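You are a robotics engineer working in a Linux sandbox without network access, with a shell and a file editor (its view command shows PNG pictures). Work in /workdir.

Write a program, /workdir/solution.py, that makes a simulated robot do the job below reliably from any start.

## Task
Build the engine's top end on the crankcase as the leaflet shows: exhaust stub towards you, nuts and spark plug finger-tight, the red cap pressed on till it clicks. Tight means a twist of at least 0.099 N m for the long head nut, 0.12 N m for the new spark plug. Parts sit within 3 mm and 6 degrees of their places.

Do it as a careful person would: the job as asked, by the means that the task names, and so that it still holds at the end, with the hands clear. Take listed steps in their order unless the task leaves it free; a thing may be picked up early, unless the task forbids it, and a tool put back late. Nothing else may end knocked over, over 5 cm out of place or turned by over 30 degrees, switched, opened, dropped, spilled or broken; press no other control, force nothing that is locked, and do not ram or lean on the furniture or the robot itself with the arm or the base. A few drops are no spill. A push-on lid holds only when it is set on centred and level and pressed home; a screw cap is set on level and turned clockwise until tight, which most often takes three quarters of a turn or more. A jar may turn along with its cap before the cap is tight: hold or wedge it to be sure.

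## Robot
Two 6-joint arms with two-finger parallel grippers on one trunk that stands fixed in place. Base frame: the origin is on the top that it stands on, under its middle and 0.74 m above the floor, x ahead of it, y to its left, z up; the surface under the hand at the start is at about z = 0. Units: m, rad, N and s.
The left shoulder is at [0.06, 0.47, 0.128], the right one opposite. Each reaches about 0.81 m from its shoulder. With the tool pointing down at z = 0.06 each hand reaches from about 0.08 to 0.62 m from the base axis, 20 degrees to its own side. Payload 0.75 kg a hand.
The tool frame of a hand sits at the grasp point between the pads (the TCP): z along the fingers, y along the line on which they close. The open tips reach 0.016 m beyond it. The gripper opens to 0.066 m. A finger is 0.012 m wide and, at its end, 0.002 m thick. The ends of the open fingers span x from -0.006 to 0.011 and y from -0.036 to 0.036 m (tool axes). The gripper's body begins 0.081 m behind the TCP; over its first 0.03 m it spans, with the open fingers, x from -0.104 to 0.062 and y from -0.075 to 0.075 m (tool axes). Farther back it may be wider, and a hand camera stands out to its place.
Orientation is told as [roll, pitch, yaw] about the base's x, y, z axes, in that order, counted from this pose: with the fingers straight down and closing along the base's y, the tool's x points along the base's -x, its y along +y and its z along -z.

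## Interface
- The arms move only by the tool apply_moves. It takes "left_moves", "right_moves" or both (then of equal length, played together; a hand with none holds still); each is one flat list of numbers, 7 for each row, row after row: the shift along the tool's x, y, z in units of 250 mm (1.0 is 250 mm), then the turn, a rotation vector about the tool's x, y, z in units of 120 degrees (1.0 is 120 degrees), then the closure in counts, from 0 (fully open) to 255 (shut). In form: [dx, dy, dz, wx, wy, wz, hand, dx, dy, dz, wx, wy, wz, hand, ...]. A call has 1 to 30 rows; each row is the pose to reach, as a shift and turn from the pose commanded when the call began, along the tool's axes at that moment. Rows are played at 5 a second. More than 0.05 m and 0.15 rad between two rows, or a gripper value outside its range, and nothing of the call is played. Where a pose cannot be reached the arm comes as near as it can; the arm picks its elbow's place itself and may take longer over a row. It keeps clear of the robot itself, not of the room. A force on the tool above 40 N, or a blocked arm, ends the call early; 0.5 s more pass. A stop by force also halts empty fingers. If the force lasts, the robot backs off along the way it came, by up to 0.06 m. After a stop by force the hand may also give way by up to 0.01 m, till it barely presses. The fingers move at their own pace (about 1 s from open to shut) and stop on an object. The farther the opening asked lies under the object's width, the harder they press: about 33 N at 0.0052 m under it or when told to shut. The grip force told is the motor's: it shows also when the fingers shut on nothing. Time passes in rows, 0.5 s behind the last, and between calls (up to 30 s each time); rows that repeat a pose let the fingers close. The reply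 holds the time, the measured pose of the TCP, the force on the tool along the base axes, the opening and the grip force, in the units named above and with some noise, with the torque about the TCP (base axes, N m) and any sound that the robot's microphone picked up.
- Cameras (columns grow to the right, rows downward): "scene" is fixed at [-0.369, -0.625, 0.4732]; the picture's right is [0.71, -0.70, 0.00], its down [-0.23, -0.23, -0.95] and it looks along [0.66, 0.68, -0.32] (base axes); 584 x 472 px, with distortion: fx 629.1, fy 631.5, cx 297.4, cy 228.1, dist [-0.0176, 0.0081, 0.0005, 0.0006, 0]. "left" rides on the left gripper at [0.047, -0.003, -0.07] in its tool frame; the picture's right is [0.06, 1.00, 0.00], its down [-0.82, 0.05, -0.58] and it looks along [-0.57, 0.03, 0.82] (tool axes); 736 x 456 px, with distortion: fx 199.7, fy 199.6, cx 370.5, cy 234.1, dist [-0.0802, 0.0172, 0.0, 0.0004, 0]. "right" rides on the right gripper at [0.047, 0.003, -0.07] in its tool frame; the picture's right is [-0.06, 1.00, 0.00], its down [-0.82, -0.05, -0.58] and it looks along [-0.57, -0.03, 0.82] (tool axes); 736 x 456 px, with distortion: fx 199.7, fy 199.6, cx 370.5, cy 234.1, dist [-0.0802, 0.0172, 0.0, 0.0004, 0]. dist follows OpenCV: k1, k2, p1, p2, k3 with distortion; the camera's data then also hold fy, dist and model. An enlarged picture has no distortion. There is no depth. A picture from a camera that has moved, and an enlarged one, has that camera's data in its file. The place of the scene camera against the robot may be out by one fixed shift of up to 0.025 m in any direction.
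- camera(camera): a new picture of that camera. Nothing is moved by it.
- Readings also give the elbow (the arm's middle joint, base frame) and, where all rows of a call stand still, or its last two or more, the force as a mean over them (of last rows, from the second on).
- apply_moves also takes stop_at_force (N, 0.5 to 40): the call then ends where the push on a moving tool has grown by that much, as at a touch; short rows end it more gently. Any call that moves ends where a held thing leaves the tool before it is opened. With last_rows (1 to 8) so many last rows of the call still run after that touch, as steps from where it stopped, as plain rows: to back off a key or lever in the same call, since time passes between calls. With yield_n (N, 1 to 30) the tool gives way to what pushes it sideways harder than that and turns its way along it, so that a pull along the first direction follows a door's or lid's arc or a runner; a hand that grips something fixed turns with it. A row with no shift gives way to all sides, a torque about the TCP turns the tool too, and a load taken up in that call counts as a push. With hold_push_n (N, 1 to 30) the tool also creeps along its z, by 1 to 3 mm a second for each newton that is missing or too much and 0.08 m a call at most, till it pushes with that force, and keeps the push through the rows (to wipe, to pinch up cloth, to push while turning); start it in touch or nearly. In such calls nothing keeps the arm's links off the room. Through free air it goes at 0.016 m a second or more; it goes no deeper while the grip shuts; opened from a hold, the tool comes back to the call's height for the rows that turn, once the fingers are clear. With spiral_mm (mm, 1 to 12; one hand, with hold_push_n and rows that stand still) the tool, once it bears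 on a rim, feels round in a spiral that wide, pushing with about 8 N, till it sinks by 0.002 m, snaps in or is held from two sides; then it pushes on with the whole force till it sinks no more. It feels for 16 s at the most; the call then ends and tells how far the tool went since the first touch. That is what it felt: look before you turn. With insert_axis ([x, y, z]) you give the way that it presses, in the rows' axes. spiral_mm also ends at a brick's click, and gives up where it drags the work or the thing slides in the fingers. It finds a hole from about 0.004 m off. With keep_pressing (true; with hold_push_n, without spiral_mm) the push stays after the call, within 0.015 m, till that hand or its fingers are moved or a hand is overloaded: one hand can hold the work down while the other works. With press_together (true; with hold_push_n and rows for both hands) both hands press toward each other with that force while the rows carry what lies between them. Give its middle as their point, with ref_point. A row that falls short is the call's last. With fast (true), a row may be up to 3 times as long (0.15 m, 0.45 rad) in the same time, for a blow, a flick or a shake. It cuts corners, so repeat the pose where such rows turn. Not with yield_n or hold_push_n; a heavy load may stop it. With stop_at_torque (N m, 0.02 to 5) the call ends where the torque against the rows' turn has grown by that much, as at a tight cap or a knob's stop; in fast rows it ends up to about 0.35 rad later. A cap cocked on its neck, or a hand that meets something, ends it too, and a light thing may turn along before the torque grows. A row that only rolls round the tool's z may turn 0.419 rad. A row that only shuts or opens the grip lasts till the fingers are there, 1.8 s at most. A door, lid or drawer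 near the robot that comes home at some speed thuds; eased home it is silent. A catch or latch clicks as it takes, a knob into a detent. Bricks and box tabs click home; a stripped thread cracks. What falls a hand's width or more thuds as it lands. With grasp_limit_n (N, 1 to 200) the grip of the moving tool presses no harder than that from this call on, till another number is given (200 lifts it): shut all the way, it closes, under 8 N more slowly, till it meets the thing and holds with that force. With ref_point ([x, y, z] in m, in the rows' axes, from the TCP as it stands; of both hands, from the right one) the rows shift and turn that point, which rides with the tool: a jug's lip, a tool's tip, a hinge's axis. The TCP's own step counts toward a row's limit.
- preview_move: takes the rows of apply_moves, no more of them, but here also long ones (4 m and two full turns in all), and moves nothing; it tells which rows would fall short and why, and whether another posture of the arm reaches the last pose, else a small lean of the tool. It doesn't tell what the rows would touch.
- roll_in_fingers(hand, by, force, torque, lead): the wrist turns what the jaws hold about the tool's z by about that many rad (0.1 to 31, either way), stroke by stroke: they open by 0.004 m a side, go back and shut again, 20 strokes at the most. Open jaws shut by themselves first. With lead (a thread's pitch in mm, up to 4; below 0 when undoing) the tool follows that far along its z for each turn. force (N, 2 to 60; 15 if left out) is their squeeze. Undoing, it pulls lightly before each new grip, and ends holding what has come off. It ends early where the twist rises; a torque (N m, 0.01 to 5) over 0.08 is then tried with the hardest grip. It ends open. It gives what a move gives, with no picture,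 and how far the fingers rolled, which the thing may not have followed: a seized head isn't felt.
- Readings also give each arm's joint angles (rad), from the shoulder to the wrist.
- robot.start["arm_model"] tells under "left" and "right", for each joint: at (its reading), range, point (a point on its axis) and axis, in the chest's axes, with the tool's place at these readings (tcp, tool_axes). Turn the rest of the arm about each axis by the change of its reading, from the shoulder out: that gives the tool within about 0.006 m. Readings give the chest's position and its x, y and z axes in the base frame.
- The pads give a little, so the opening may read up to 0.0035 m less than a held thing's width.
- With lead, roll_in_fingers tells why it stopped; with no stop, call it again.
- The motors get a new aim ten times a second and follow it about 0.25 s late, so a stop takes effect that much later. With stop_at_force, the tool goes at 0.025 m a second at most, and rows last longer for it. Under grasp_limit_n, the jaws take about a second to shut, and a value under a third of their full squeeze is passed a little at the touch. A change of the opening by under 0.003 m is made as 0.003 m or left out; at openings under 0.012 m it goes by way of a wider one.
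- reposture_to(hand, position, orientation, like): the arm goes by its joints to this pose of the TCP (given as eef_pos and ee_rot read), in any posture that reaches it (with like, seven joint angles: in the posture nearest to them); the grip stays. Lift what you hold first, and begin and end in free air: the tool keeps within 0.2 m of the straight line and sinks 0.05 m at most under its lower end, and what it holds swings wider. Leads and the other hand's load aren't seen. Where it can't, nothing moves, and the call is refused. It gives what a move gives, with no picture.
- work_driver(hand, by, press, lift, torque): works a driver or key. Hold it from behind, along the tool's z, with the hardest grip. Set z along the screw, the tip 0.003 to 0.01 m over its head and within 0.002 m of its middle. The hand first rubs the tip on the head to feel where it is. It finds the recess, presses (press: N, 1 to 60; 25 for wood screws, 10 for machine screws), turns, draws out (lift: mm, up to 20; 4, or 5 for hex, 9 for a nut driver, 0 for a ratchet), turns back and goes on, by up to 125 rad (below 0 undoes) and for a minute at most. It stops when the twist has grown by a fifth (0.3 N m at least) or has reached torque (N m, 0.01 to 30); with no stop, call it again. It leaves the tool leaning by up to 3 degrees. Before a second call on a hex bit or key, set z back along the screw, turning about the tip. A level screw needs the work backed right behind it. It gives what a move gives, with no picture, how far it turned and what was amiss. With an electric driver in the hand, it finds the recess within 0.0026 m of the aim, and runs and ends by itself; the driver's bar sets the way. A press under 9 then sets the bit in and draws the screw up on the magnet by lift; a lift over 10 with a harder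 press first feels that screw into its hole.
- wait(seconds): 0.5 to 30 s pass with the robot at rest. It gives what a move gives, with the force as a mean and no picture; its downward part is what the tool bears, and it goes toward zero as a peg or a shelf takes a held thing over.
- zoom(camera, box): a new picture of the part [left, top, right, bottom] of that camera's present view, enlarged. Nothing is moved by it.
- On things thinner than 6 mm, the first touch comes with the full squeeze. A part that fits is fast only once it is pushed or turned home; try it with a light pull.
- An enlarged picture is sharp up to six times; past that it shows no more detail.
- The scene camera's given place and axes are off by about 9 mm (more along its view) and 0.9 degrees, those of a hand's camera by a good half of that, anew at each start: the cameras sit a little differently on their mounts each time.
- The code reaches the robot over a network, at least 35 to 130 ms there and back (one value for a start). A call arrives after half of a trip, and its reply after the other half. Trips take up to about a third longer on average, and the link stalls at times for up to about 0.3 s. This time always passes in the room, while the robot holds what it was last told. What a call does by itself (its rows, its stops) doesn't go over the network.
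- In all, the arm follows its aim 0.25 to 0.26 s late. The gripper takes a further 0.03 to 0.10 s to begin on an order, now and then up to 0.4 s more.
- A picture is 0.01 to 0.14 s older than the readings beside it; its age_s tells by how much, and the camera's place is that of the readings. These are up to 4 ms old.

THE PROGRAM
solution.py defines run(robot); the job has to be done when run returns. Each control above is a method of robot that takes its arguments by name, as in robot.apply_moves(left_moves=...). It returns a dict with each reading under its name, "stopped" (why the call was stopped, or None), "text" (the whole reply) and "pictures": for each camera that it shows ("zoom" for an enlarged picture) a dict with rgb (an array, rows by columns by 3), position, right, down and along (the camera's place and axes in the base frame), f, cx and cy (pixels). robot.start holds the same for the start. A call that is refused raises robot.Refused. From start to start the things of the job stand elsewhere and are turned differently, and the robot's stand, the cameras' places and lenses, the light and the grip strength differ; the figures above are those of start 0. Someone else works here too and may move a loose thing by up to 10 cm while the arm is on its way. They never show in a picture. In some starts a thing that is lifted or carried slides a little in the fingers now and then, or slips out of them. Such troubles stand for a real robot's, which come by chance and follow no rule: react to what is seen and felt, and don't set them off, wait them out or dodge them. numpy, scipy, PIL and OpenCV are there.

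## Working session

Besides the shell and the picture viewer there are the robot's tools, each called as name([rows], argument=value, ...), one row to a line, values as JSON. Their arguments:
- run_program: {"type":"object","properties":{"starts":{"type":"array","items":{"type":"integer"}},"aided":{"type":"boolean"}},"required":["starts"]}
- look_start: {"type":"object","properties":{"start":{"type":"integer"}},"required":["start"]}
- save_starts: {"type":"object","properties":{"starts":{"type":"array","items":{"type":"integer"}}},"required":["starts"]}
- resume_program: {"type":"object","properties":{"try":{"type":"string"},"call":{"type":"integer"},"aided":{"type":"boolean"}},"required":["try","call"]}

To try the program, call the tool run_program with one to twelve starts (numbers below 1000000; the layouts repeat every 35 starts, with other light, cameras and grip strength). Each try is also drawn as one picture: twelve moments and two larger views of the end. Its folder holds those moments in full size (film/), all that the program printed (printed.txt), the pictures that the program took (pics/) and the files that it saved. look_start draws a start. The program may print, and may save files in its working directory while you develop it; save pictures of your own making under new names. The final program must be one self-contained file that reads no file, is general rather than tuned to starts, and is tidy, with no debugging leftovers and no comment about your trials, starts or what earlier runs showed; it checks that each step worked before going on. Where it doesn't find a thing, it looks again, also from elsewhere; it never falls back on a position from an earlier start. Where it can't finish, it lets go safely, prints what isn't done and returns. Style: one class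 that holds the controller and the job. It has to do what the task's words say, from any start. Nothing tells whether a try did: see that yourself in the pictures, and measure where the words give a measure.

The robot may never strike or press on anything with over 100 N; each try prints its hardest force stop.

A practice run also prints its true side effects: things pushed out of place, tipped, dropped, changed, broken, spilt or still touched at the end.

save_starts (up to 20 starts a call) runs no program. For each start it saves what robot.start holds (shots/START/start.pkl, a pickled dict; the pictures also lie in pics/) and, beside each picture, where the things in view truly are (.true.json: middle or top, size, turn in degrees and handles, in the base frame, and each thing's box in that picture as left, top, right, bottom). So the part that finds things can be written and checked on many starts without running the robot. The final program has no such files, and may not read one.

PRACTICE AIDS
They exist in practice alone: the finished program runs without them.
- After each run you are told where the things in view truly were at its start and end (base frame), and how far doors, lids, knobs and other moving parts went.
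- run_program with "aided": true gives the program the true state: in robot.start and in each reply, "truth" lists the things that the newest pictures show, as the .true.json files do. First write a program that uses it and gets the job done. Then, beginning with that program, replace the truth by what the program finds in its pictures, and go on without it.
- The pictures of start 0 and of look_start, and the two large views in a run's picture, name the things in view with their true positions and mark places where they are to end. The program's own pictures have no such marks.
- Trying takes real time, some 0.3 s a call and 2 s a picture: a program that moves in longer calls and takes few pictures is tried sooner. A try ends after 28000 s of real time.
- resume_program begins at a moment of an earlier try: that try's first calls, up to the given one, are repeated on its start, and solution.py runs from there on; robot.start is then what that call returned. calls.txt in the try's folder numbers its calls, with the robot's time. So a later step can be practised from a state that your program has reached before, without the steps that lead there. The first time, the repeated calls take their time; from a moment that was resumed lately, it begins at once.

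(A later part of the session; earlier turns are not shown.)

```bash
cd /workdir && cat src/h_hand.py
```

```text
    # ---- choosing grasps ----

    @staticmethod
    def grasp_at(place, azimuth, tilt, depth, width, cost=0.0, ahead=3, spin=0.0):
        """The tool's pose in a thing's frame that has the place between the pads, so many millimetres beyond the TCP."""
        pose = frame(np.array(place) * MM, about_z(azimuth) @ about_y(np.radians(tilt)) @ POINT_DOWN @ about_z(spin))
        return Record(pose=pose @ frame([-ahead * MM, 0, -depth * MM]), width=width * MM, opening=(width + 11) * MM, cost=cost)

    def grasps_for(self, item, tilts):
        quarters = np.arange(4) * np.pi / 2
        if item.kind in (*GASKETS, "barrel"):
            radius, height, width = (30, 62, 21.5) if item.kind == "barrel" else (29.5, 1, 17)
            depths = {8: 0} if item.kind == "barrel" else {9.5: 0, 13: 2.5, 15.5: 4}
            return [self.grasp_at([radius * np.cos(a), radius * np.sin(a), height], a + b, tilt, depth, width, abs(tilt) / 30 + cost)
                    for a in quarters for b in quarters[1::2] for tilt in tilts for depth, cost in depths.items()]
        if item.kind == "head":
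            return [self.grasp_at([0, 0, 25], a, tilt, 10, 31, abs(tilt) / 30) for a in quarters[::2] for tilt in tilts]
        station, depth, width = RODS[item.kind]
        if is_upright(item) and item.kind in HEXAGONS:
            station, depth, width = HEXAGONS[item.kind]
            return [self.grasp_at([0, 0, station], a, tilt, depth, width, abs(tilt) / 30, 0)
                    for a in BEARINGS[::4] for tilt in tilts]
        if is_askew(item):
            top = np.arctan2(item.pose[2, 1], item.pose[2, 0])
            return [self.grasp_at([0, 0, station], top + np.pi * (tilt < 0), tilt, depth + less, width,
                                  abs(tilt) / 30 + less + abs(aside), 3 + aside)
                    for tilt in SLANTS for less in (0, 1) for aside in (0, -2, 2)]
        if is_upright(item):
            depths = {depth - 3.5: 0, depth: 2, depth + 1.6: 4.5} if item.kind == "washer" else {depth: 0}
            return [self.grasp_at([0, 0, station], a, tilt, depth, width, abs(tilt) / 30 + cost)
                    for a in BEARINGS for tilt in tilts for depth, cost in depths.items()]
        top = np.arctan2(item.pose[2, 1], item.pose[2, 0])
        holds = [(station, width + 2 * (item.kind == "nut"), 0)]
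        if item.kind == "plug" and 90 in tilts:
            holds += [(55, 11, 2), (18, 20.5, 1)]
        grasps = [self.grasp_at([0, 0, station], top + roll + np.pi * (tilt < 0), tilt, depth + less, width,
                                cost + 4 * abs(roll) + less / 3)
                  for station, width, cost in holds for roll in (0, -0.25, 0.25) for less in (0, 2)
                  for tilt in tilts if abs(tilt) > 30]
        if 90 in tilts and item.kind != "plug":
            length = 2 * item.shape.middle[2] / MM
            grasps += [self.grasp_at([0, 0, length / 2], top + roll, 90, depth + less, length, 1 + abs(roll) + less / 3, spin=spin)
                       for roll in (0, -0.25, 0.25, -0.5, 0.5, -0.75, 0.75) for less in (0, 2) for spin in quarters[1::2]]
        return grasps

    def strain(self, hand, pose, opening, skip, rise=0.0):
        """How awkward a pose is for an arm that has to come down to it upright; infinite where it cannot."""
        q = self.reach(hand, pose) if pose[2, 2] < -0.5 else None
        above = None if q is None else self.reach_leaning(hand, shifted(pose, rise * UP), 0.04)
        if above is None:
            return np.inf
        gaps = self.gaps(hand, q, opening, skip=skip)
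        if gaps.min() < -BRUSH:
            return np.inf
        ends = np.minimum(above - JOINT_LOW, JOINT_HIGH - above)
        failures = sum(other == hand and np.abs(q - joints).max() < 0.3 for other, joints in self.failed)
        tightness = np.exp(-gaps / (4 * MM)).sum() * 3 + (gaps.min() < 0.3 * MM) * (8 - 4 * gaps.min() / MM)
        return tightness + np.exp(-ends / [0.1, 0.1, 0.2, 0.3, 0.08, 0.2]) @ [2, 2, 6, 2, 2, 2] + 4 * failures

    def handiness(self, item, tilts):
        """The least strain with which an arm gets hold of a thing."""
        options = [(grasp.cost + self.strain(hand, item.pose @ grasp.pose, grasp.opening, [item]), hand, grasp)
                   for hand in SIDE for grasp in self.grasps_for(item, tilts)]
        least = np.inf
        for cost, hand, grasp in sorted(options, key=lambda option: option[0]):
            if cost < least - 0.5:
                least = min(least, cost + self.squeeze(hand, item.pose @ grasp.pose, grasp.opening, [item]))
        return least

    def attempt(self, hand, pose):
        """Notes the posture that is tried next, so that another is chosen where it fails."""
        self.trying = [(hand, self.joints_for(hand, pose))]

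    def plan(self, item, goals, tilts, rise=0.0):
        """The best arm, grasp and goal for carrying a thing to one of the goals in one go, or None."""
        known, options, poses = {}, [], [item.pose]
        if item.kind in ("dowel", "nut", "washer") and item.pose[2, 2] < 0.3:
            poses.append(item.pose @ frame(item.shape.middle * 2, about_y(np.pi)))

        def strain(hand, pose, opening, rise):
            key = (hand, rise, (pose.round(4) + 0.0).tobytes())
            if key not in known:
                known[key] = self.strain(hand, pose, opening, [item], rise)
            return known[key]

        for hand in SIDE:
            for pose in poses:
                for grasp in self.grasps_for(thing(item.kind, pose), tilts):
                    cost = grasp.cost + strain(hand, pose @ grasp.pose, grasp.opening, 0.0)
                    if cost < np.inf:
                        options.append(Record(cost=cost, hand=hand, grasp=grasp, start=pose, goal=None))
        best = None
        for option in sorted(options, key=lambda option: option.cost):
            if best is not None and option.cost > best.cost - 0.5:
                break
            costs = [strain(option.hand, goal @ option.grasp.pose, option.grasp.opening, rise) for goal in goals]
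            option.cost, option.goal = option.cost + min(costs), goals[np.argmin(costs)]
            limit = np.inf if best is None else best.cost
            if option.cost < limit:
                down = [self.squeeze(option.hand, pose @ option.grasp.pose, option.grasp.opening, [item])
                        for pose in (option.start, option.goal)]
                option.cost += down[0]
                if option.cost < limit and down[1] < np.inf:
                    best = option
        self.note("plan", item.kind, best and (best.hand, round(best.cost, 2), len(known),
                  self.reach(best.hand, best.start @ best.grasp.pose).round(2), self.reach(best.hand, best.goal @ best.grasp.pose).round(2)))
        return best

    # ---- looking from the hand ----

    def show(self, picture, items):
        pass

    def near(self, item, picture):
        """The other things that may hide a part of this one in a picture."""
        eye, middle = picture.pose[:3, 3], middle_of(item)
        others = []
        loads = [self.in_hand(hand) for hand, arm in self.arms.items() if arm.held is not None and arm.held is not item]
        for other in self.things + loads:
            share = np.clip((middle_of(other) - eye) @ (middle - eye) / np.sum((middle - eye) ** 2), 0, 1)
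            aside = np.linalg.norm(eye + share * (middle - eye) - middle_of(other))
            if other is not item and aside < other.shape.radius + item.shape.radius:
                others.append(other)
        return others

    def look_at(self, hand, item, play, reach, drops=(0,), doubt=0.008):
        """Fits a thing to a close-up from where the hand is, trying it lower by each drop; tells the picture if it shows there."""
        picture = self.close_up(hand, carry(item.pose, item.shape.points), reach + 1 * MM)
        before, others, fits = item.pose, self.near(item, picture), []
        for drop in drops:
            item.pose = shifted(before, -drop * MM * UP)
            fits.append((self.fit(item, [picture], play, reach, others) - doubt * abs(drop), item.pose))
        item.support, item.pose = max(fits, key=lambda fit: fit[0])
        self.note("look", item.kind, [round(fit[0], 2) for fit in fits], (step_between(before @ frame(item.shape.middle), item.pose @ frame(item.shape.middle)) * 1e3).round(1))
        self.show(picture, [item])
        if item.support < 0.2:
            item.pose = before
            return None
        return picture

    def in_hand(self, hand):
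        """The held thing, put where the hand has it."""
        arm = self.arms[hand]
        arm.held.pose = self.tool(hand) @ arm.grip.pose
        return arm.held

    def holds(self, hand):
        return self.arms[hand].held is not None and self.opening(hand) > 0.55 * self.arms[hand].width

    def check_hold(self, hand):
        if self.arms[hand].held is not None and not self.holds(hand):
            raise RuntimeError(f"the {self.arms[hand].held.kind} slipped out of the fingers")

    def look_in_hand(self, hand):
        """Checks that the thing is still held, and sees how."""
        arm = self.arms[hand]
        self.check_hold(hand)
        item = self.in_hand(hand)
        axes = self.tool(hand)[:3, :3]
        if item.kind in RODS:
            level = unit(np.cross(UP, axes[:, 1]))
            play = freedom([0.35, 0.7, 1.5], [1.5, 4, 1.5], np.c_[level, axes[:, 1], np.cross(level, axes[:, 1])])
            self.look_at(hand, item, play, 3 * MM, (0, -3, 3, 6), 0.03)
        else:
            self.look_at(hand, item, freedom([1.5, 0.7, 1], [1.5, 4, 1.5], axes), 3 * MM, (0, -3, 3, 6))
        arm.grip.pose = inverse(self.tool(hand)) @ item.pose

    def top_end(self):
        """The studs and the parts on them as one thing, with the edges that can be relied on."""
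        solids, edges = [], []
        for item in [thing("studs", self.engine.pose)] + [item for item in self.things if item.fixed and item.kind in FITTINGS]:
            pose = inverse(self.engine.pose) @ item.pose
            if carry(pose, item.shape.points)[:, 2].max() > 0.135:
                solids += [carry(pose, solid) / MM for solid in item.shape.solids]
                if item.kind in ("studs", "head"):
                    own = item.shape.edges
                    edges.append(np.c_[carry(pose, own[:, :3]) / MM, own[:, 3:6] @ pose[:3, :3].T, own[:, 6] / MM])
        return thing("studs", self.engine.pose, shape(solids, edges))

    def sight_engine(self, hand, guess):
        """Where the engine stands as this arm sees it from where it is."""
        top = self.top_end()
        top.pose = guess
        picture = self.close_up(hand, carry(top.pose, top.shape.edges[:, :3]), 4 * MM)
        load = [self.in_hand(hand)] if self.arms[hand].held is not None else []
        support = self.fit(top, [picture], freedom([2, 2, 1], [0.2, 0.2, 0.7]), 4 * MM, load)
        self.note("studs", round(support, 2), (step_between(guess @ frame([0, 0, .17]), top.pose @ frame([0, 0, .17])) * 1e3).round(1))
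        self.show(picture, [top])
        return top.pose if support > 0.2 else guess

    # ---- taking up and setting down ----

    def pick(self, item, option):
        hand, grasp, arm = option.hand, option.grasp, self.arms[option.hand]
        item.pose = option.start
        way = item.pose[:3, 2] if item.kind in LARGE else UP

        def just_clear():
            pose = item.pose @ grasp.pose
            heights = (carry(item.pose, item.shape.points) - carry(pose, [0, 0, 16 * MM])) @ way
            return shifted(pose, way * (heights.max() + 6 * MM))

        self.attempt(hand, item.pose @ grasp.pose)
        self.set_opening(hand, grasp.opening)
        self.travel(hand, self.free_air_over(hand, just_clear())[-1])
        if not self.look_at(hand, item, self.play_of(item, 3), 7 * MM):
            raise RuntimeError(f"the {item.kind} is no longer where it was")
        self.glide(hand, just_clear())
        if not self.look_at(hand, item, self.play_of(item, 1.5), 4 * MM):
            raise RuntimeError(f"the {item.kind} is no longer where it was")
        self.settle(hand, just_clear(), sideways=1.2 * MM, upwards=2.5 * MM, tilt=0.02, tries=3)
        self.glide(hand, shifted(item.pose @ grasp.pose, 1 * MM * way))
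        self.settle(hand, item.pose @ grasp.pose, [0, 0, 10 * MM], sideways=0.7 * MM, upwards=0.7 * MM)
        if (item.pose @ grasp.pose @ [0, 0, 16 * MM, 1])[2] > carry(item.pose, item.shape.points)[:, 2].max() - 2.6 * MM:
            self.press(hand, shifted(item.pose @ grasp.pose, -2 * MM * UP), [0, 0, 16 * MM], 3)
        self.look_at(hand, item, self.play_of(item, 1), 2 * MM)
        grip = inverse(self.tool(hand)) @ item.pose
        self.set_opening(hand, 0)
        self.note("closed", self.opening(hand), (step_between(inverse(grasp.pose), grip) * 1e3).round(1))
        if not 0.68 * grasp.width < self.opening(hand) < grasp.width + 3 * MM:
            self.set_opening(hand, grasp.opening)
            raise RuntimeError(f"the fingers missed the {item.kind}")
        across = grip[:3, :3] @ grasp.pose[:3, 1]
        grip = frame(axes=turn(np.cross(across, [0, 1, 0]) * [1, 0, 1])) @ grip
        grip[1, 3] -= (grip @ grasp.pose)[1, 3]
        self.forget(item)
        for other in self.things:
            other.fixed |= other.kind == "holder" and np.linalg.norm(middle_of(other) - middle_of(item)) < 0.02
        arm.held, arm.grip, arm.width = item, thing(item.kind, grip), grasp.width
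        arm.origin = None if is_askew(item) or item.kind == "washer" else item.pose
        if self.fallen is not None and self.fallen.kind == item.kind:
            self.fallen = None
        self.rise(hand)

    def unwedge(self, hand):
        """Draws fingertips that cannot open, since they have slid in between the head's boss and its fins, out half open."""
        width, pose = self.arms[hand].width, self.tool(hand)
        for slack in (1.7, 1.0, 2.4, 1.4, 2.0):
            if self.opening(hand) > width + 5 * MM:
                return
            self.glide(hand, pose)
            self.set_opening(hand, width + slack * MM)
            self.glide(hand, shifted(pose, 7 * MM * UP))
            self.set_opening(hand, width + 9 * MM)

    def let_go(self, hand):
        arm = self.arms[hand]
        self.relax(hand)
        item = self.in_hand(hand)
        self.set_opening(hand, arm.width + 9 * MM)
        if item.kind == "head":
            self.unwedge(hand)
        self.things.append(item)
        arm.held = arm.grip = None
        return item

    def set_down(self, hand, goal):
        arm = self.arms[hand]
        self.attempt(hand, goal @ inverse(arm.grip.pose))
        self.travel(hand, self.free_air_over(hand, goal @ inverse(arm.grip.pose))[-1])
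        self.look_in_hand(hand)
        pose, foot = goal @ inverse(arm.grip.pose), arm.grip.pose[:3, 3]
        self.glide(hand, shifted(pose, 6 * MM * UP))
        self.settle(hand, shifted(pose, 4 * MM * UP), foot, sideways=3 * MM, upwards=1.5 * MM, tries=3)
        self.press(hand, shifted(pose, (self.tool(hand) - pose)[:3, 3] * [1, 1, 0]), foot, 1.5)
        item = self.let_go(hand)
        item.pose, item.merit = frame([*item.pose[:2, 3], goal[2, 3]], goal[:3, :3]), 2.0
        self.rise(hand)

    def put_back(self, hand):
        """Sets a held thing down where it was taken from or, if it would not rest well there, level on a free spot."""
        arm = self.arms[hand]
        goals = [arm.origin] if arm.origin is not None else [frame([*spot, 0], about_z(yaw))
                                                             for spot in self.free_spots(arm.held) for yaw in BEARINGS[::2]]
        strains = [self.strain(hand, shifted(goal, 8 * MM * UP) @ inverse(arm.grip.pose), arm.width, []) for goal in goals]
        self.set_down(hand, goals[np.argmin(strains)])

    def free_spots(self, item):
        """Places on the bench with room for a thing, the roomy ones between the arms first."""
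        spots = np.array([(x, y, 0.005) for x in np.arange(0.08, 0.45, 0.02) for y in np.arange(-0.3, 0.36, 0.02)])
        room = np.min([distance_to(other, spots) for other in self.things if other is not item], 0) - item.shape.radius
        merit = np.where(room > min(0.018, room.max() - 0.012), 3 * np.minimum(room, 0.06) - 0.5 * np.abs(spots[:, 1]), -np.inf)
        chosen = []
        while len(chosen) < 12 and merit.max() > -np.inf:
            chosen.append(spots[merit.argmax(), :2])
            merit[np.linalg.norm(spots[:, :2] - chosen[-1], axis=1) < 0.06] = -np.inf
        return chosen

    def relay(self, item, goals, tilts, rise):
        """The best way to set a thing down upright where an arm can take it on to the goals, or None."""
        options, drop = [], 6 * MM * (item.kind == "washer" and is_askew(item))
        for spot in self.free_spots(item):
            stands = turned_about(frame([*spot, drop], goals[0][:3, :3]), 24 if item.kind in RODS else len(goals))
            first = self.plan(item, stands, SLANTS)
            self.forget(item)
            second = first and self.plan(thing(item.kind, first.goal), goals, tilts, rise)
            self.things.append(item)
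            if second:
                first.cost += second.cost
                options.append(first)
            if len(options) >= 3 and min(option.cost for option in options) < 3 + len(options):
                break
        return min(options, key=lambda option: option.cost, default=None)

    def shift(self, item):
        """The best way to move a small thing, upright or lying as it is, to where it is easy to take, or None."""
        lying, options = not is_upright(item), []
        roll = lying * np.arctan2(item.pose[2, 1], -item.pose[2, 0])
        for spot in self.free_spots(item):
            if np.linalg.norm(spot - self.engine.pose[:2, 3]) > 0.19 and sum(map(bool, options)) < 3:
                self.forget(item)
                laid = [self.resting(item.kind, spot, yaw, lying, roll) for yaw in BEARINGS[::2]]
                goals = [other.pose for other in laid if not lying or self.handiness(other, (-45, 45)) < 4.5]
                self.things.append(item)
                options.append(goals and self.plan(item, goals, SLANTS_LYING if lying else SLANTS))
        return min(filter(None, options), key=lambda option: option.cost, default=None)

    @staticmethod
    def cheaper(option, detour, surcharge):
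        """The cheaper of two ways to take a thing, either of which may be None."""
        if detour is not None:
            detour.cost += surcharge
        return min(filter(None, [option, detour]), key=lambda way: way.cost, default=None)

    def fetch(self, kind, goals, tilts, rise):
        """Takes up a thing of a kind so that it can be brought to one of the goals; tells the hand and the goal."""
        for attempt in range(4):
            item = self.locate(kind)
            self.doubts.append(middle_of(item))
            direct = best = self.plan(item, goals, tilts, rise)
            if best is None or best.cost > 7 + 7 * (kind in GASKETS) + 2 * (kind == "washer") + 6 * attempt:
                best = self.cheaper(best, self.relay(item, goals, tilts, rise), 2)
            if kind in RODS and not is_askew(item) and (best is None or best.cost > 14 + 6 * attempt):
                best = self.cheaper(best, self.shift(item), 7)
            cornered = kind in RODS and item.pose[2, 3] < 0.018 and np.linalg.norm(middle_of(item) - self.engine.pose[:3, 3]) < 0.13
            if cornered and (best is None or best.cost > 14 and self.trust(item) < item.merit - 0.3):
                self.rake(item)
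                continue
            if best is None:
                raise RuntimeError(f"no arm gets at the {kind}")
            self.pick(item, best)
            self.doubts.pop()
            if best is direct:
                return direct.hand, direct.goal
            self.set_down(best.hand, best.goal)
        raise RuntimeError(f"the {kind} could not be brought within reach")

    def shut_in(self, item):
        """Whether the barrel and the head, once on the engine, would make a small thing much harder to get at."""
        tilts, before = SLANTS if is_upright(item) else SLANTS_LYING, self.things
        self.things = before + [thing(kind, self.engine.pose @ frame(np.array(seat) * MM))
                                for kind, seat, _ in STEPS if kind in ("barrel", "head")]
        later = self.handiness(item, tilts)
        self.things = before
        self.note("  shut in?", item.kind, round(later, 1), later > 6 and round(self.handiness(item, tilts), 1))
        return later > 6 and later > self.handiness(item, tilts) + 1.5

    def clear_corners(self):
        """Moves aside the small things that the engine would shut in as it grows."""
        for item in self.things[:]:
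            near = np.linalg.norm((middle_of(item) - self.engine.pose[:3, 3])[:2]) < 0.18
            if item.kind in RODS and not item.fixed and near and self.trust(item) > item.merit - 0.6 and self.shut_in(item):
                item = self.examine(item)
                option = item and self.shift(item)
                if option:
                    self.doubts.append(middle_of(item))
                    self.pick(item, option)
                    self.set_down(option.hand, option.goal)
```

```bash
cd /workdir && head -250 src/i_job.py
```

```text
    # ---- getting the parts onto the engine ----

    def lookout(self, hand, pose):
        """Joint readings in the free air near a pose from which the engine shows best past the hand and its load."""
        arm, top, options = self.arms[hand], self.top_end(), []
        for aside in [np.zeros(2), *circle(0.04)[::3], *circle(0.07)[::3]]:
            path = self.shaft(hand, shifted(pose, [*aside, 0]), self.opening(hand), arm.grip)
            if path:
                view = self.view(hand, path[-1])
                tool = self.true_tool(hand, path[-1])
                view.fingers = fingers_of(tool, arm.width)
                shown = len(self.visible_edges(top, view, [thing(arm.held.kind, tool @ arm.grip.pose)], 4 * MM)[0])
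                options.append((min(shown / 200, 1) - 4 * np.linalg.norm(aside) + 2 * min(path[-1][2] - EASY_ELBOW, 0), path[-1]))
        if not options:
            raise RuntimeError(f"the {hand} arm does not get over the engine")
        return max(options, key=lambda option: option[0])[1]

    def line_up(self, hand, goal, entry):
        """Brings the held part just over where it meets the engine; tells the tool's pose for each height of the part."""
        arm = self.arms[hand]

        def tool_for(height):
            pose = engine @ frame([*goal[:2, 3], height], goal[:3, :3]) @ inverse(arm.grip.pose)
            return self.within_reach(hand, pose, arm.grip.pose[:3, 3])

        engine = self.engine.pose
        self.attempt(hand, tool_for(entry))
        self.travel(hand, self.lookout(hand, tool_for(entry + 3 * MM)))
        self.look_in_hand(hand)
        engine = self.sight_engine(hand, engine)
        self.descend(hand, tool_for(entry + 5 * MM))
        self.settle(hand, tool_for(entry + 3.5 * MM), arm.grip.pose[:3, 3], sideways=1 * MM, upwards=1.5 * MM, tries=3)
        self.look_in_hand(hand)
        if arm.held.kind not in LARGE:
            engine = nudged(engine, step_between(engine, self.sight_engine(hand, engine)) / 2)
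        return tool_for

    def lower(self, hand, pose):
        """Lowers the held part by a short way in one step of the joints; tells how far from the pose it stays."""
        foot = self.arms[hand].grip.pose[:3, 3]
        self.step_joints(hand, self.correction(hand, pose, foot, np.array([0.5, 0.5, 1, 12, 12, 12]) * MM)[1], False)
        self.check_hold(hand)
        miss = carry(self.tool(hand), foot) - carry(pose, foot)
        self.note("lowered", (miss * 1e3).round(1), self.reading[hand + "_ft_force"])
        return miss

    def is_past(self, hand, pose):
        """Whether a small part truly is lower than the tool would have it at a pose, and has not just given way in the fingers."""
        arm = self.arms[hand]
        if arm.held.kind not in ("dowel", "washer", "nut"):
            return True
        height = carry(pose, arm.grip.pose[:3, 3])[2]
        self.look_in_hand(hand)
        return arm.held.support > 0.28 and arm.held.pose[2, 3] < height

    def thread_on(self, hand, tool_for, entry):
        """Gets the held part past the height at which it meets the engine, trying round about where it bears on something."""
        arm = self.arms[hand]
        enough = FITTINGS[arm.held.kind].enough
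        for k in range(9):
            aside = np.array([np.cos(2.4 * k), np.sin(2.4 * k), 0]) * 0.9 * MM * np.sqrt(k)
            if k:
                self.glide(hand, shifted(tool_for(entry + 7 * MM), aside))
            if k in (1, 3, 6):
                self.look_in_hand(hand)
            if self.settle(hand, shifted(tool_for(entry + 2.7 * MM), aside), arm.grip.pose[:3, 3]) < 5:
                for depth in enough + np.array([3, 7]) * MM:
                    miss = self.lower(hand, shifted(tool_for(entry - depth), aside))
                    if (miss[2] < min(depth - enough, 5.5 * MM) and np.linalg.norm(miss[:2]) < 5 * MM
                            and self.is_past(hand, tool_for(entry - 2 * MM))):
                        return
        raise RuntimeError(f"the {arm.held.kind} does not go on")

    def put_on(self, step):
        """Fetches a step's part and leaves it on the engine; tells the hand, which is still round it."""
        fitting, height = FITTINGS[step.kind], step.seat[2] + step.clear
        goals = turned_about(self.engine.pose @ frame([*step.seat[:2], height]), fitting.alike)
        hand, goal = self.fetch(step.kind, goals, fitting.tilts, fitting.entry + 3 * MM - height)
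        arm = self.arms[hand]
        if step.kind == "plug":
            goal = goal @ frame(axes=about_z(self.joints_for(hand, goal @ inverse(arm.grip.pose))[5] + STROKE - 0.2))
        goal = inverse(self.engine.pose) @ goal
        tool_for = self.line_up(hand, goal, fitting.entry)
        self.thread_on(hand, tool_for, fitting.entry)
        self.heard = ""
        if step.kind == "plug":
            self.press(hand, tool_for(fitting.entry - 6 * MM), arm.grip.pose[:3, 3], 2)
            self.twist(hand, self.tool(hand), STROKE)
        elif not step.clear:
            for force in (6, 14, 20, 26, 32) if step.kind == "cap" else (4,):
                if not self.has_clicked():
                    self.press(hand, tool_for(height), arm.grip.pose[:3, 3], force)
        elif self.in_hand(hand).pose[2, 3] > height + 3 * MM:
            self.follow(hand, self.line_to(hand, tool_for(height)))
        self.check_hold(hand)
        step.part = self.let_go(hand)
        step.part.fixed = True
        if step.kind in TORQUES:
            step.part.pose = levelled(step.part.pose)
        else:
            step.part.pose = self.engine.pose @ frame(step.seat, goal[:3, :3])
        return hand

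    # ---- pressing parts home ----

    def has_clicked(self):
        return "snap" in self.heard or "click" in self.heard

    def rings_stud(self, washer, picture, engine):
        """Whether a washer's brass, or the glare on it, shows all round its stud."""
        ring = carry(washer.pose, COLOUR_RINGS["washer"] * MM)
        for blocker in [thing("studs", engine), *picture.fingers]:
            ring = ring[~hidden_by(blocker, picture.pose[:3, 3], ring, 1.5 * MM)]
        if len(ring) < 12:
            return False
        colours = sample(picture.rgb, project(picture, ring)[None])[0]
        warmth = (self.tint(colours) - self.arms[picture.hand].bench_tint) @ [1, -1]
        self.note("brass", np.mean((warmth > 0.24) | (colours.min(1) > 170)).round(2), warmth.max().round(2))
        return np.mean((warmth > 0.24) | (colours.min(1) > 170)) > 0.8 and self.has_own_colour(washer, [picture])

    def camera_over(self, part):
        return self.hover_over(middle_of(part)[:2] - [0.05, 0])

    def height_over_seat(self, hand, part, engine):
        """How far an arm sees a part above its seat, or None where the part does not show there."""
        seat = engine @ inverse(self.engine.pose) @ part.pose
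        seen = thing(part.kind, shifted(seat, 1 * MM * UP))
        self.forget(part)
        if part.kind == "washer":
            picture = self.look_at(hand, seen, freedom([0.7, 0.7, 3], [3, 3, 0]), 4 * MM, (0, -5, -10))
            found = seen.support > 0.4 and self.rings_stud(seen, picture, engine)
        else:
            self.look_at(hand, seen, freedom([0.7, 0.7, 3], [1, 1, 6 if part.kind in TORQUES else 0.3]), 4 * MM, (0, -5))
            found = seen.support > (0.35 if part.kind in RODS else 0.25)
        self.things.append(part)
        height = (middle_of(seen) - carry(seat, seen.shape.middle))[2]
        self.note("over seat", part.kind, found, round(height * 1e3, 1))
        return height if found else None

    def check_seat(self, hand, step):
        """How far a step's part stands above its seat; the step is undone where two looks do not show it there."""
        for _ in range(2):
            hand = hand or self.camera_over(step.part)
            height = self.height_over_seat(hand, step.part, self.sight_engine(hand, self.engine.pose))
            if height is not None:
                return height
            hand = None
        self.forget(step.part)
        self.fallen, step.part = step.part, None
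        raise RuntimeError(f"the {step.kind} is not in its place on the engine")

    def plan_touch(self, part, place, opening, bearings):
        """The arm and pose that best bring the fingertips to a place on a part, and their lowest point."""
        options = []
        for tilt in (-38,) if part.fixed and place[2, 3] < PISTON_TOP * MM else (0, -15, 15, -28, -38, -50):
            tip = np.array([3.5 - 4 * np.sign(tilt), 0, 16]) * MM
            for azimuth in bearings:
                pose = place @ frame(axes=about_z(azimuth) @ about_y(np.radians(tilt)) @ POINT_DOWN) @ frame(-tip)
                for hand in SIDE:
                    strain = self.strain(hand, shifted(pose, -MM * UP), opening + 5 * MM, [part], 0.012)
                    options.append((strain + abs(tilt) / 30, hand, pose, tip))
        for cost, hand, pose, tip in sorted(options, key=lambda option: option[0]):
            if cost < np.inf and self.squeeze(hand, shifted(pose, 10 * MM * UP), opening + 10 * MM, [part]) < np.inf:
                self.note("touch", part.kind, hand, round(cost, 1), round(pose[2, 2], 2))
                return hand, pose, tip
        raise RuntimeError(f"no arm gets its fingertips to the {part.kind}")

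    def tips_over(self, part, place, opening, bearings):
        """Brings fingertips just over a place on a part; tells the hand, its pose there, its lowest point and the engine's pose."""
        hand, pose, tip = self.plan_touch(part, place, opening, bearings)
        self.attempt(hand, pose)
        self.set_opening(hand, opening + 10 * MM)
        self.travel(hand, self.shaft(hand, shifted(pose, 10 * MM * UP), opening + 10 * MM)[-1])
        engine = self.engine.pose
        if part.fixed:
            engine = self.sight_engine(hand, engine)
            pose = engine @ inverse(self.engine.pose) @ pose
        else:
            before = middle_of(part)
            self.look_at(hand, part, self.play_of(part, 3), 7 * MM)
            pose = shifted(pose, middle_of(part) - before)
        self.glide(hand, shifted(pose, 12 * MM * UP))
        return hand, pose, tip, engine

    def rake(self, item):
        """Drags a small thing that has fallen too near the engine out into the open under the shut fingertips."""
        def room(way):
            track = middle_of(item) + np.outer(np.linspace(0.2, 1, 5), way) + 3 * MM * UP
            gaps = np.min([distance_to(other, track) for other in self.things if other is not item], 0)
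            strains = [self.strain(hand, shifted(pose, share * way + 4 * MM * UP), 0, [item]) for share in (0.3, 0.6, 1)]
            return np.minimum(gaps, 0.03).sum() + 10 * min(gaps.min(), 0) - MM * max(strains)

        top = frame([*middle_of(item)[:2], carry(item.pose, item.shape.points)[:, 2].max()])
        hand, pose, tip, _ = self.tips_over(item, top, 0, BEARINGS)
        way = max((about_z(bearing) @ [0.05, 0, 0] for bearing in BEARINGS), key=room)
        self.note("rake", way.round(3), room(way))
        self.set_opening(hand, 0)
        self.settle(hand, shifted(pose, 7 * MM * UP), tip, sideways=1 * MM, upwards=2 * MM)
        self.press(hand, pose, tip, 3)
        self.follow(hand, self.line_to(hand, shifted(pose, way - 5 * MM * UP)), 0.1)
        self.relax(hand)
        self.forget(item)
        self.rise(hand)

    def press_home(self, part):
        """Presses a part home with the fingertips, again and again, till it is felt and seen or heard to be there."""
        opening, forces = PRESSINGS[part.kind][0] * MM, PRESSINGS[part.kind][1]
        top = part.pose @ frame(part.shape.edges[:, 2].max() * UP)
        hand, pose, tip, engine = self.tips_over(part, top, opening, BEARINGS[::6 if part.kind == "barrel" else 1])
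        for count, force in enumerate(forces, 1):
            self.settle(hand, shifted(pose, 10 * MM * UP), tip)
            self.set_opening(hand, opening)
            short = self.press(hand, pose, tip, force)
            self.relax(hand)
            self.set_opening(hand, opening + 10 * MM)
            self.glide(hand, shifted(pose, 12 * MM * UP))
            height = self.height_over_seat(hand, part, engine)
            felt, seen = abs(short) < 2.2 * MM, height is not None and height < 1.8 * MM
            if self.has_clicked() if part.kind == "cap" else (felt and seen or count == len(forces) and (felt or seen)):
                return self.rise(hand)
        raise RuntimeError(f"the {part.kind} does not go home")

    def see_gasket(self, hand, gasket):
        """How well a close-up bears out that a gasket lies flat on its seat, and how well that it hangs on a dowel or on both."""
        hand = hand or self.camera_over(gasket)
        seat = self.sight_engine(hand, self.engine.pose) @ inverse(self.engine.pose) @ gasket.pose
        picture = self.close_up(hand, carry(seat, gasket.shape.points), 5 * MM)
        slant = self.engine.pose[:3, :3] @ [0.06, 0.06, 0]
        supports = []
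        for rise, side, tilt in ((0, 0, 0.3), (7, 0, 0.3), (4, 1, 1.5), (4, -1, 1.5)):
            rival = thing(gasket.kind, nudged(seat, np.r_[rise * MM * UP, side * slant]))
            support = self.fit(rival, [picture], freedom([1, 1, 1], [tilt, tilt, 0.5]), 3 * MM, self.near(gasket, picture))
            supports.append(support * self.has_own_colour(rival, [picture]))
        self.note("gasket", np.round(supports, 2))
        self.show(picture, [gasket])
        return supports[0], max(supports[1:])

    def nudge_corner(self, step, stud):
        """Pushes the corner at which a gasket hangs on a dowel to and fro between the open fingertips, so that it drops."""
        place = self.engine.pose @ frame(step.seat + np.array([*stud, 4.2]) * MM, about_z(np.arctan2(stud[1], stud[0])))
        hand, pose, tip, _ = self.tips_over(step.part, place, 28 * MM, BEARINGS[[0, 1, 11, 12, 13, 23]])
        self.glide(hand, pose)
        for aside in (7.5, -7.5):
            self.settle(hand, pose, tip, sideways=1.5 * MM, tries=3)
            self.follow(hand, self.line_to(hand, pose @ frame([0, aside * MM, 0])) + self.line_to(hand, pose)[-1:], 0.05)
        self.rise(hand)

    def ease_down(self, hand, step):
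        """Nudges a gasket till it is seen to lie flat; where it hardly shows against the metal, the next part's height tells."""
```

```bash
cd /workdir && tail -n +251 src/i_job.py
```

```text
        while step.nudges < 3:
            flat, hanging = self.see_gasket(hand, step.part)
            if flat > max(0.5, hanging - 0.03):
                return
            hand, step.nudges = None, step.nudges + 1
            for stud in DOWEL_STUDS:
                self.nudge_corner(step, stud)

    # ---- screwing ----

    def twist(self, hand, pose, roll):
        """Turns the wrist to a roll while bearing down lightly at a pose; tells whether a rising torque stopped it."""
        aim = self.aim_for(hand, self.joints_for(hand, shifted(pose, -3.5 * MM * UP)), 0)
        aim[5] = roll
        stopped = self.play(hand, self.rows_along(hand, [aim]), stop_at_torque=0.1)
        self.note("twist", round(roll - self.told_joints(hand)[5], 2), round(self.opening(hand) * 1e3, 1),
                  (step_between(pose, self.tool(hand))[:3] * 1e3).round(1), self.reading[hand + "_wrist_torque"][2], self.told_joints(hand)[[2, 4]].round(2))
        resisting = bool(stopped) or abs(self.reading[hand + "_wrist_torque"][2]) > 0.15
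        risen = (self.tool(hand) - pose)[2, 3]
        if risen > 1 * MM:
            self.press(hand, shifted(self.tool(hand), -risen * UP), [0, 0, 0], 3)
        return resisting

    def see_hexagon(self, hand, part):
        """Sees between the open fingers how high a nut or plug stands on its thread and how it is turned."""
        picture = self.close_up(hand, carry(part.pose, part.shape.points), 6 * MM)
        rivals = [thing(part.kind, shifted(pose, rise * MM * UP)) for rise in (0, -2.5, 2.5)
                  for pose in turned_about(part.pose, 24)[:4]]
        others = self.near(part, picture)
        for k, rival in enumerate(rivals):
            rival.support = self.fit(rival, [picture], freedom([1, 1, 1.5], [0, 0, 6]), 3 * MM, others) - 0.02 * (k > 0)
        best = max(rivals, key=lambda rival: rival.support)
        self.note("hexagon", round(best.support, 2), rivals.index(best) if best is rivals[0] else "*", (carry(inverse(self.engine.pose), best.pose[:3, 3]) * 1e3).round(1),
                  round(step_between(part.pose, best.pose)[5], 2))
        self.show(picture, [best])
        if best.support > 0.3:
            part.pose = best.pose
        return best.support > 0.3

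    def take_hold(self, hand, step, ahead, roll):
        """Closes the fingers on two flats of a part on its thread, with the wrist at a roll or just past it; tells the pose."""
        part = step.part
        station, depth, _ = HEXAGONS[part.kind]
        leeway = 2 * MM * (part.kind == "nut")
        height = max(part.pose[2, 3] - 1 * MM - leeway, self.engine.pose[2, 3] + step.seat[2] + leeway)
        level = frame([*part.pose[:2, 3], height + (station + depth) * MM], part.pose[:3, :3])
        poses = [pose @ frame(axes=POINT_DOWN) @ frame([-ahead, 0, 0]) for pose in turned_about(level, 6)]
        pose = min(poses, key=lambda pose: (self.joints_for(hand, pose)[5] - roll) % (2 * np.pi))
        pose = self.within_reach(hand, pose, [0, 0, depth * MM])
        self.anchor(hand, self.aim_for(hand, self.joints_for(hand, pose), 0))
        self.settle(hand, pose, [0, 0, depth * MM], sideways=0.6 * MM, tries=5)
        self.set_opening(hand, 0)
        return pose

    def open_round(self, hand, part):
        self.relax(hand)
        self.set_opening(hand, (HEXAGONS[part.kind][2] + 10) * MM)

    def stroke(self, hand, step, way=1):
        """Turns a part on its thread as far as the wrist goes; tells whether it came up against something."""
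        pose = self.take_hold(hand, step, 0.0, -STROKE - 0.1 if way > 0 else STROKE - 1)
        grip = inverse(self.tool(hand)) @ step.part.pose
        stopped = self.twist(hand, pose, way * STROKE)
        advance = 0.0 if stopped else way * 0.8 * MM
        step.part.pose = frame(step.part.pose[:3, 3] - advance * UP, levelled(self.tool(hand) @ grip)[:3, :3])
        self.open_round(hand, step.part)
        return stopped

    def tighten(self, hand, step):
        """Turns a part on in small steps till the wrist feels its torque beyond the joint's own friction; tells whether it did."""
        middle = frame([3 * MM, 0, 0])
        pose = self.take_hold(hand, step, middle[0, 3], min(self.told_joints(hand)[5], 1.2) - 0.5)
        torques, tight = [], False
        for angle in np.arange(0.04, 0.8, 0.04):
            goal = pose @ middle @ frame(axes=about_z(angle)) @ inverse(middle)
            self.play(hand, [self.aim_for(hand, self.joints_for(hand, goal), 0)] * 3)
            torques.append(self.reading[hand + "_wrist_torque"][2])
            step.torque = np.mean(torques[-3:])
            tight = len(torques) > 2 and step.torque > TORQUES[step.kind] + WRIST_FRICTION + 0.04 - 0.08 * angle
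            if tight:
                break
        self.note("tighten", tight, torques, round(self.opening(hand) * 1e3, 1), self.heard)
        self.open_round(hand, step.part)
        return tight

    def screw_down(self, hand, step):
        """Turns a nut or plug that sits on its thread down to its seat and tight."""
        part = step.part
        if hand is None:
            option = self.plan(part, [part.pose], FITTINGS[part.kind].tilts)
            if option is None:
                raise RuntimeError(f"no arm gets at the {part.kind} to turn it")
            hand = option.hand
            self.set_opening(hand, option.grasp.opening)
            self.descend(hand, shifted(part.pose @ option.grasp.pose, 2 * MM * UP))
        resisting, unseen = False, 0
        for count in range(18):
            unseen = 0 if self.see_hexagon(hand, part) else unseen + 1
            if unseen == 2:
                self.rise(hand)
                self.check_seat(hand, step)
                raise RuntimeError(f"the {part.kind} does not show between the fingers")
            if resisting or count > 10:
                if self.tighten(hand, step):
                    self.see_hexagon(hand, part)
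                    if part.pose[2, 3] - self.engine.pose[2, 3] - step.seat[2] < 3.2 * MM:
                        return self.rise(hand)
                    self.stroke(hand, step, -1)
                self.see_hexagon(hand, part)
            resisting = self.stroke(hand, step)
        raise RuntimeError(f"the {part.kind} does not get tight")

    # ---- the job ----

    def make_fast(self, hand, step):
        """Sees to it that a part on the engine is home; the hand is the one still round it, or None."""
        if step.kind in TORQUES:
            return self.screw_down(hand, step)
        if hand is not None:
            self.rise(hand)
        if step.kind == "dowel" and hand is not None:
            return self.press_home(step.part)
        if step.kind in GASKETS:
            return self.ease_down(hand, step)
        height = self.check_seat(hand, step)
        if not self.has_clicked() if step.kind == "cap" else height > 1.8 * MM:
            self.press_home(step.part)

    def follow_up_slip(self, step):
        """Sees whether a part that slipped has come to lie in its place; otherwise everything is looked over anew."""
        part, self.slipped = self.slipped, None
        seats = turned_about(self.engine.pose @ frame(step.seat), FITTINGS[step.kind].alike)
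        seat = min(seats, key=lambda seat: np.linalg.norm(step_between(seat, part.pose)[3:]))
        placed = thing(step.kind, shifted(seat, 5 * MM * UP * (step.kind in TORQUES)), fixed=True)
        if (part.kind == step.kind and np.linalg.norm((part.pose - seat)[:2, 3]) < 0.012
                and (step.kind not in GASKETS or max(self.see_gasket(None, placed)) > 0.4)):
            step.part = placed
            self.things.append(placed)
        else:
            self.fallen = part
            self.take_stock()

    def recover(self):
        """Gets both hands empty and into free air."""
        for hand, arm in self.arms.items():
            self.relax(hand)
            if not self.holds(hand):
                if arm.held is not None:
                    self.slipped = self.in_hand(hand)
                arm.held = arm.grip = None
                if arm.closure == 255:
                    self.set_opening(hand, self.opening(hand) + 10 * MM)
            self.rise(hand)
        for hand, arm in self.arms.items():
            if arm.held is not None:
                self.put_back(hand)

    def persist(self, action, *arguments):
        """Tries an action up to eight times, clearing the hands between tries."""
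        self.failed = []
        for attempt in range(8):
            try:
                self.trying = []
                if attempt:
                    self.recover()
                return action(*arguments)
            except self.troubles as trouble:
                self.note("TROUBLE", trouble, "" if type(trouble) is RuntimeError else __import__("traceback").format_exc())
                self.failed += self.trying
                if attempt == 7:
                    raise
                print(f"Trying again: {trouble}.")

    def get_ready(self):
        """Calibrates the arms and finds everything."""
        survey = self.survey()
        self.calibrate(survey)
        self.find_fixtures(survey)
        for hand in SIDE:
            self.relax(hand)
        close = self.inspect_bench()
        self.adjust_errors(survey + close, *self.match_patches(survey + close, 5), 0.0016)
        self.find_fixtures(survey + close)
        self.take_stock(close)

    def do_step(self, step):
        if self.slipped is not None:
            self.follow_up_slip(step)
        if step.kind == "barrel" and step.part is None and self.fallen is None:
            self.clear_corners()
        self.make_fast(self.put_on(step) if step.part is None else None, step)

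    def withdraw(self):
        self.recover()
        for hand in SIDE:
            self.park(hand)

    def build(self):
        """Does the leaflet's steps in their order, and ends with the hands clear."""
        steps = [Record(kind=kind, seat=np.array(seat) * MM, clear=clear * MM, part=None, nudges=0, torque=0.0, done=False)
                 for kind, seat, clear in STEPS]
        try:
            self.persist(self.get_ready)
            for step in steps:
                self.note("==== STEP", sum(other.done for other in steps), step.kind)
                self.persist(self.do_step, step)
                step.done = True
            twists = ", ".join(f"{step.kind} {step.torque:.2f}" for step in steps if step.kind in TORQUES)
            print(f"The top end is built. Twists at the wrist in N m: {twists}.")
        except self.troubles as trouble:
            print(f"Stopped: {trouble}. Not done: {', '.join(step.kind for step in steps if not step.done)}.")
        try:
            self.persist(self.withdraw)
        except self.troubles as trouble:
            print(f"The hands could not be drawn back: {trouble}.")


def run(robot):
    EngineBuilder(robot).build()
```

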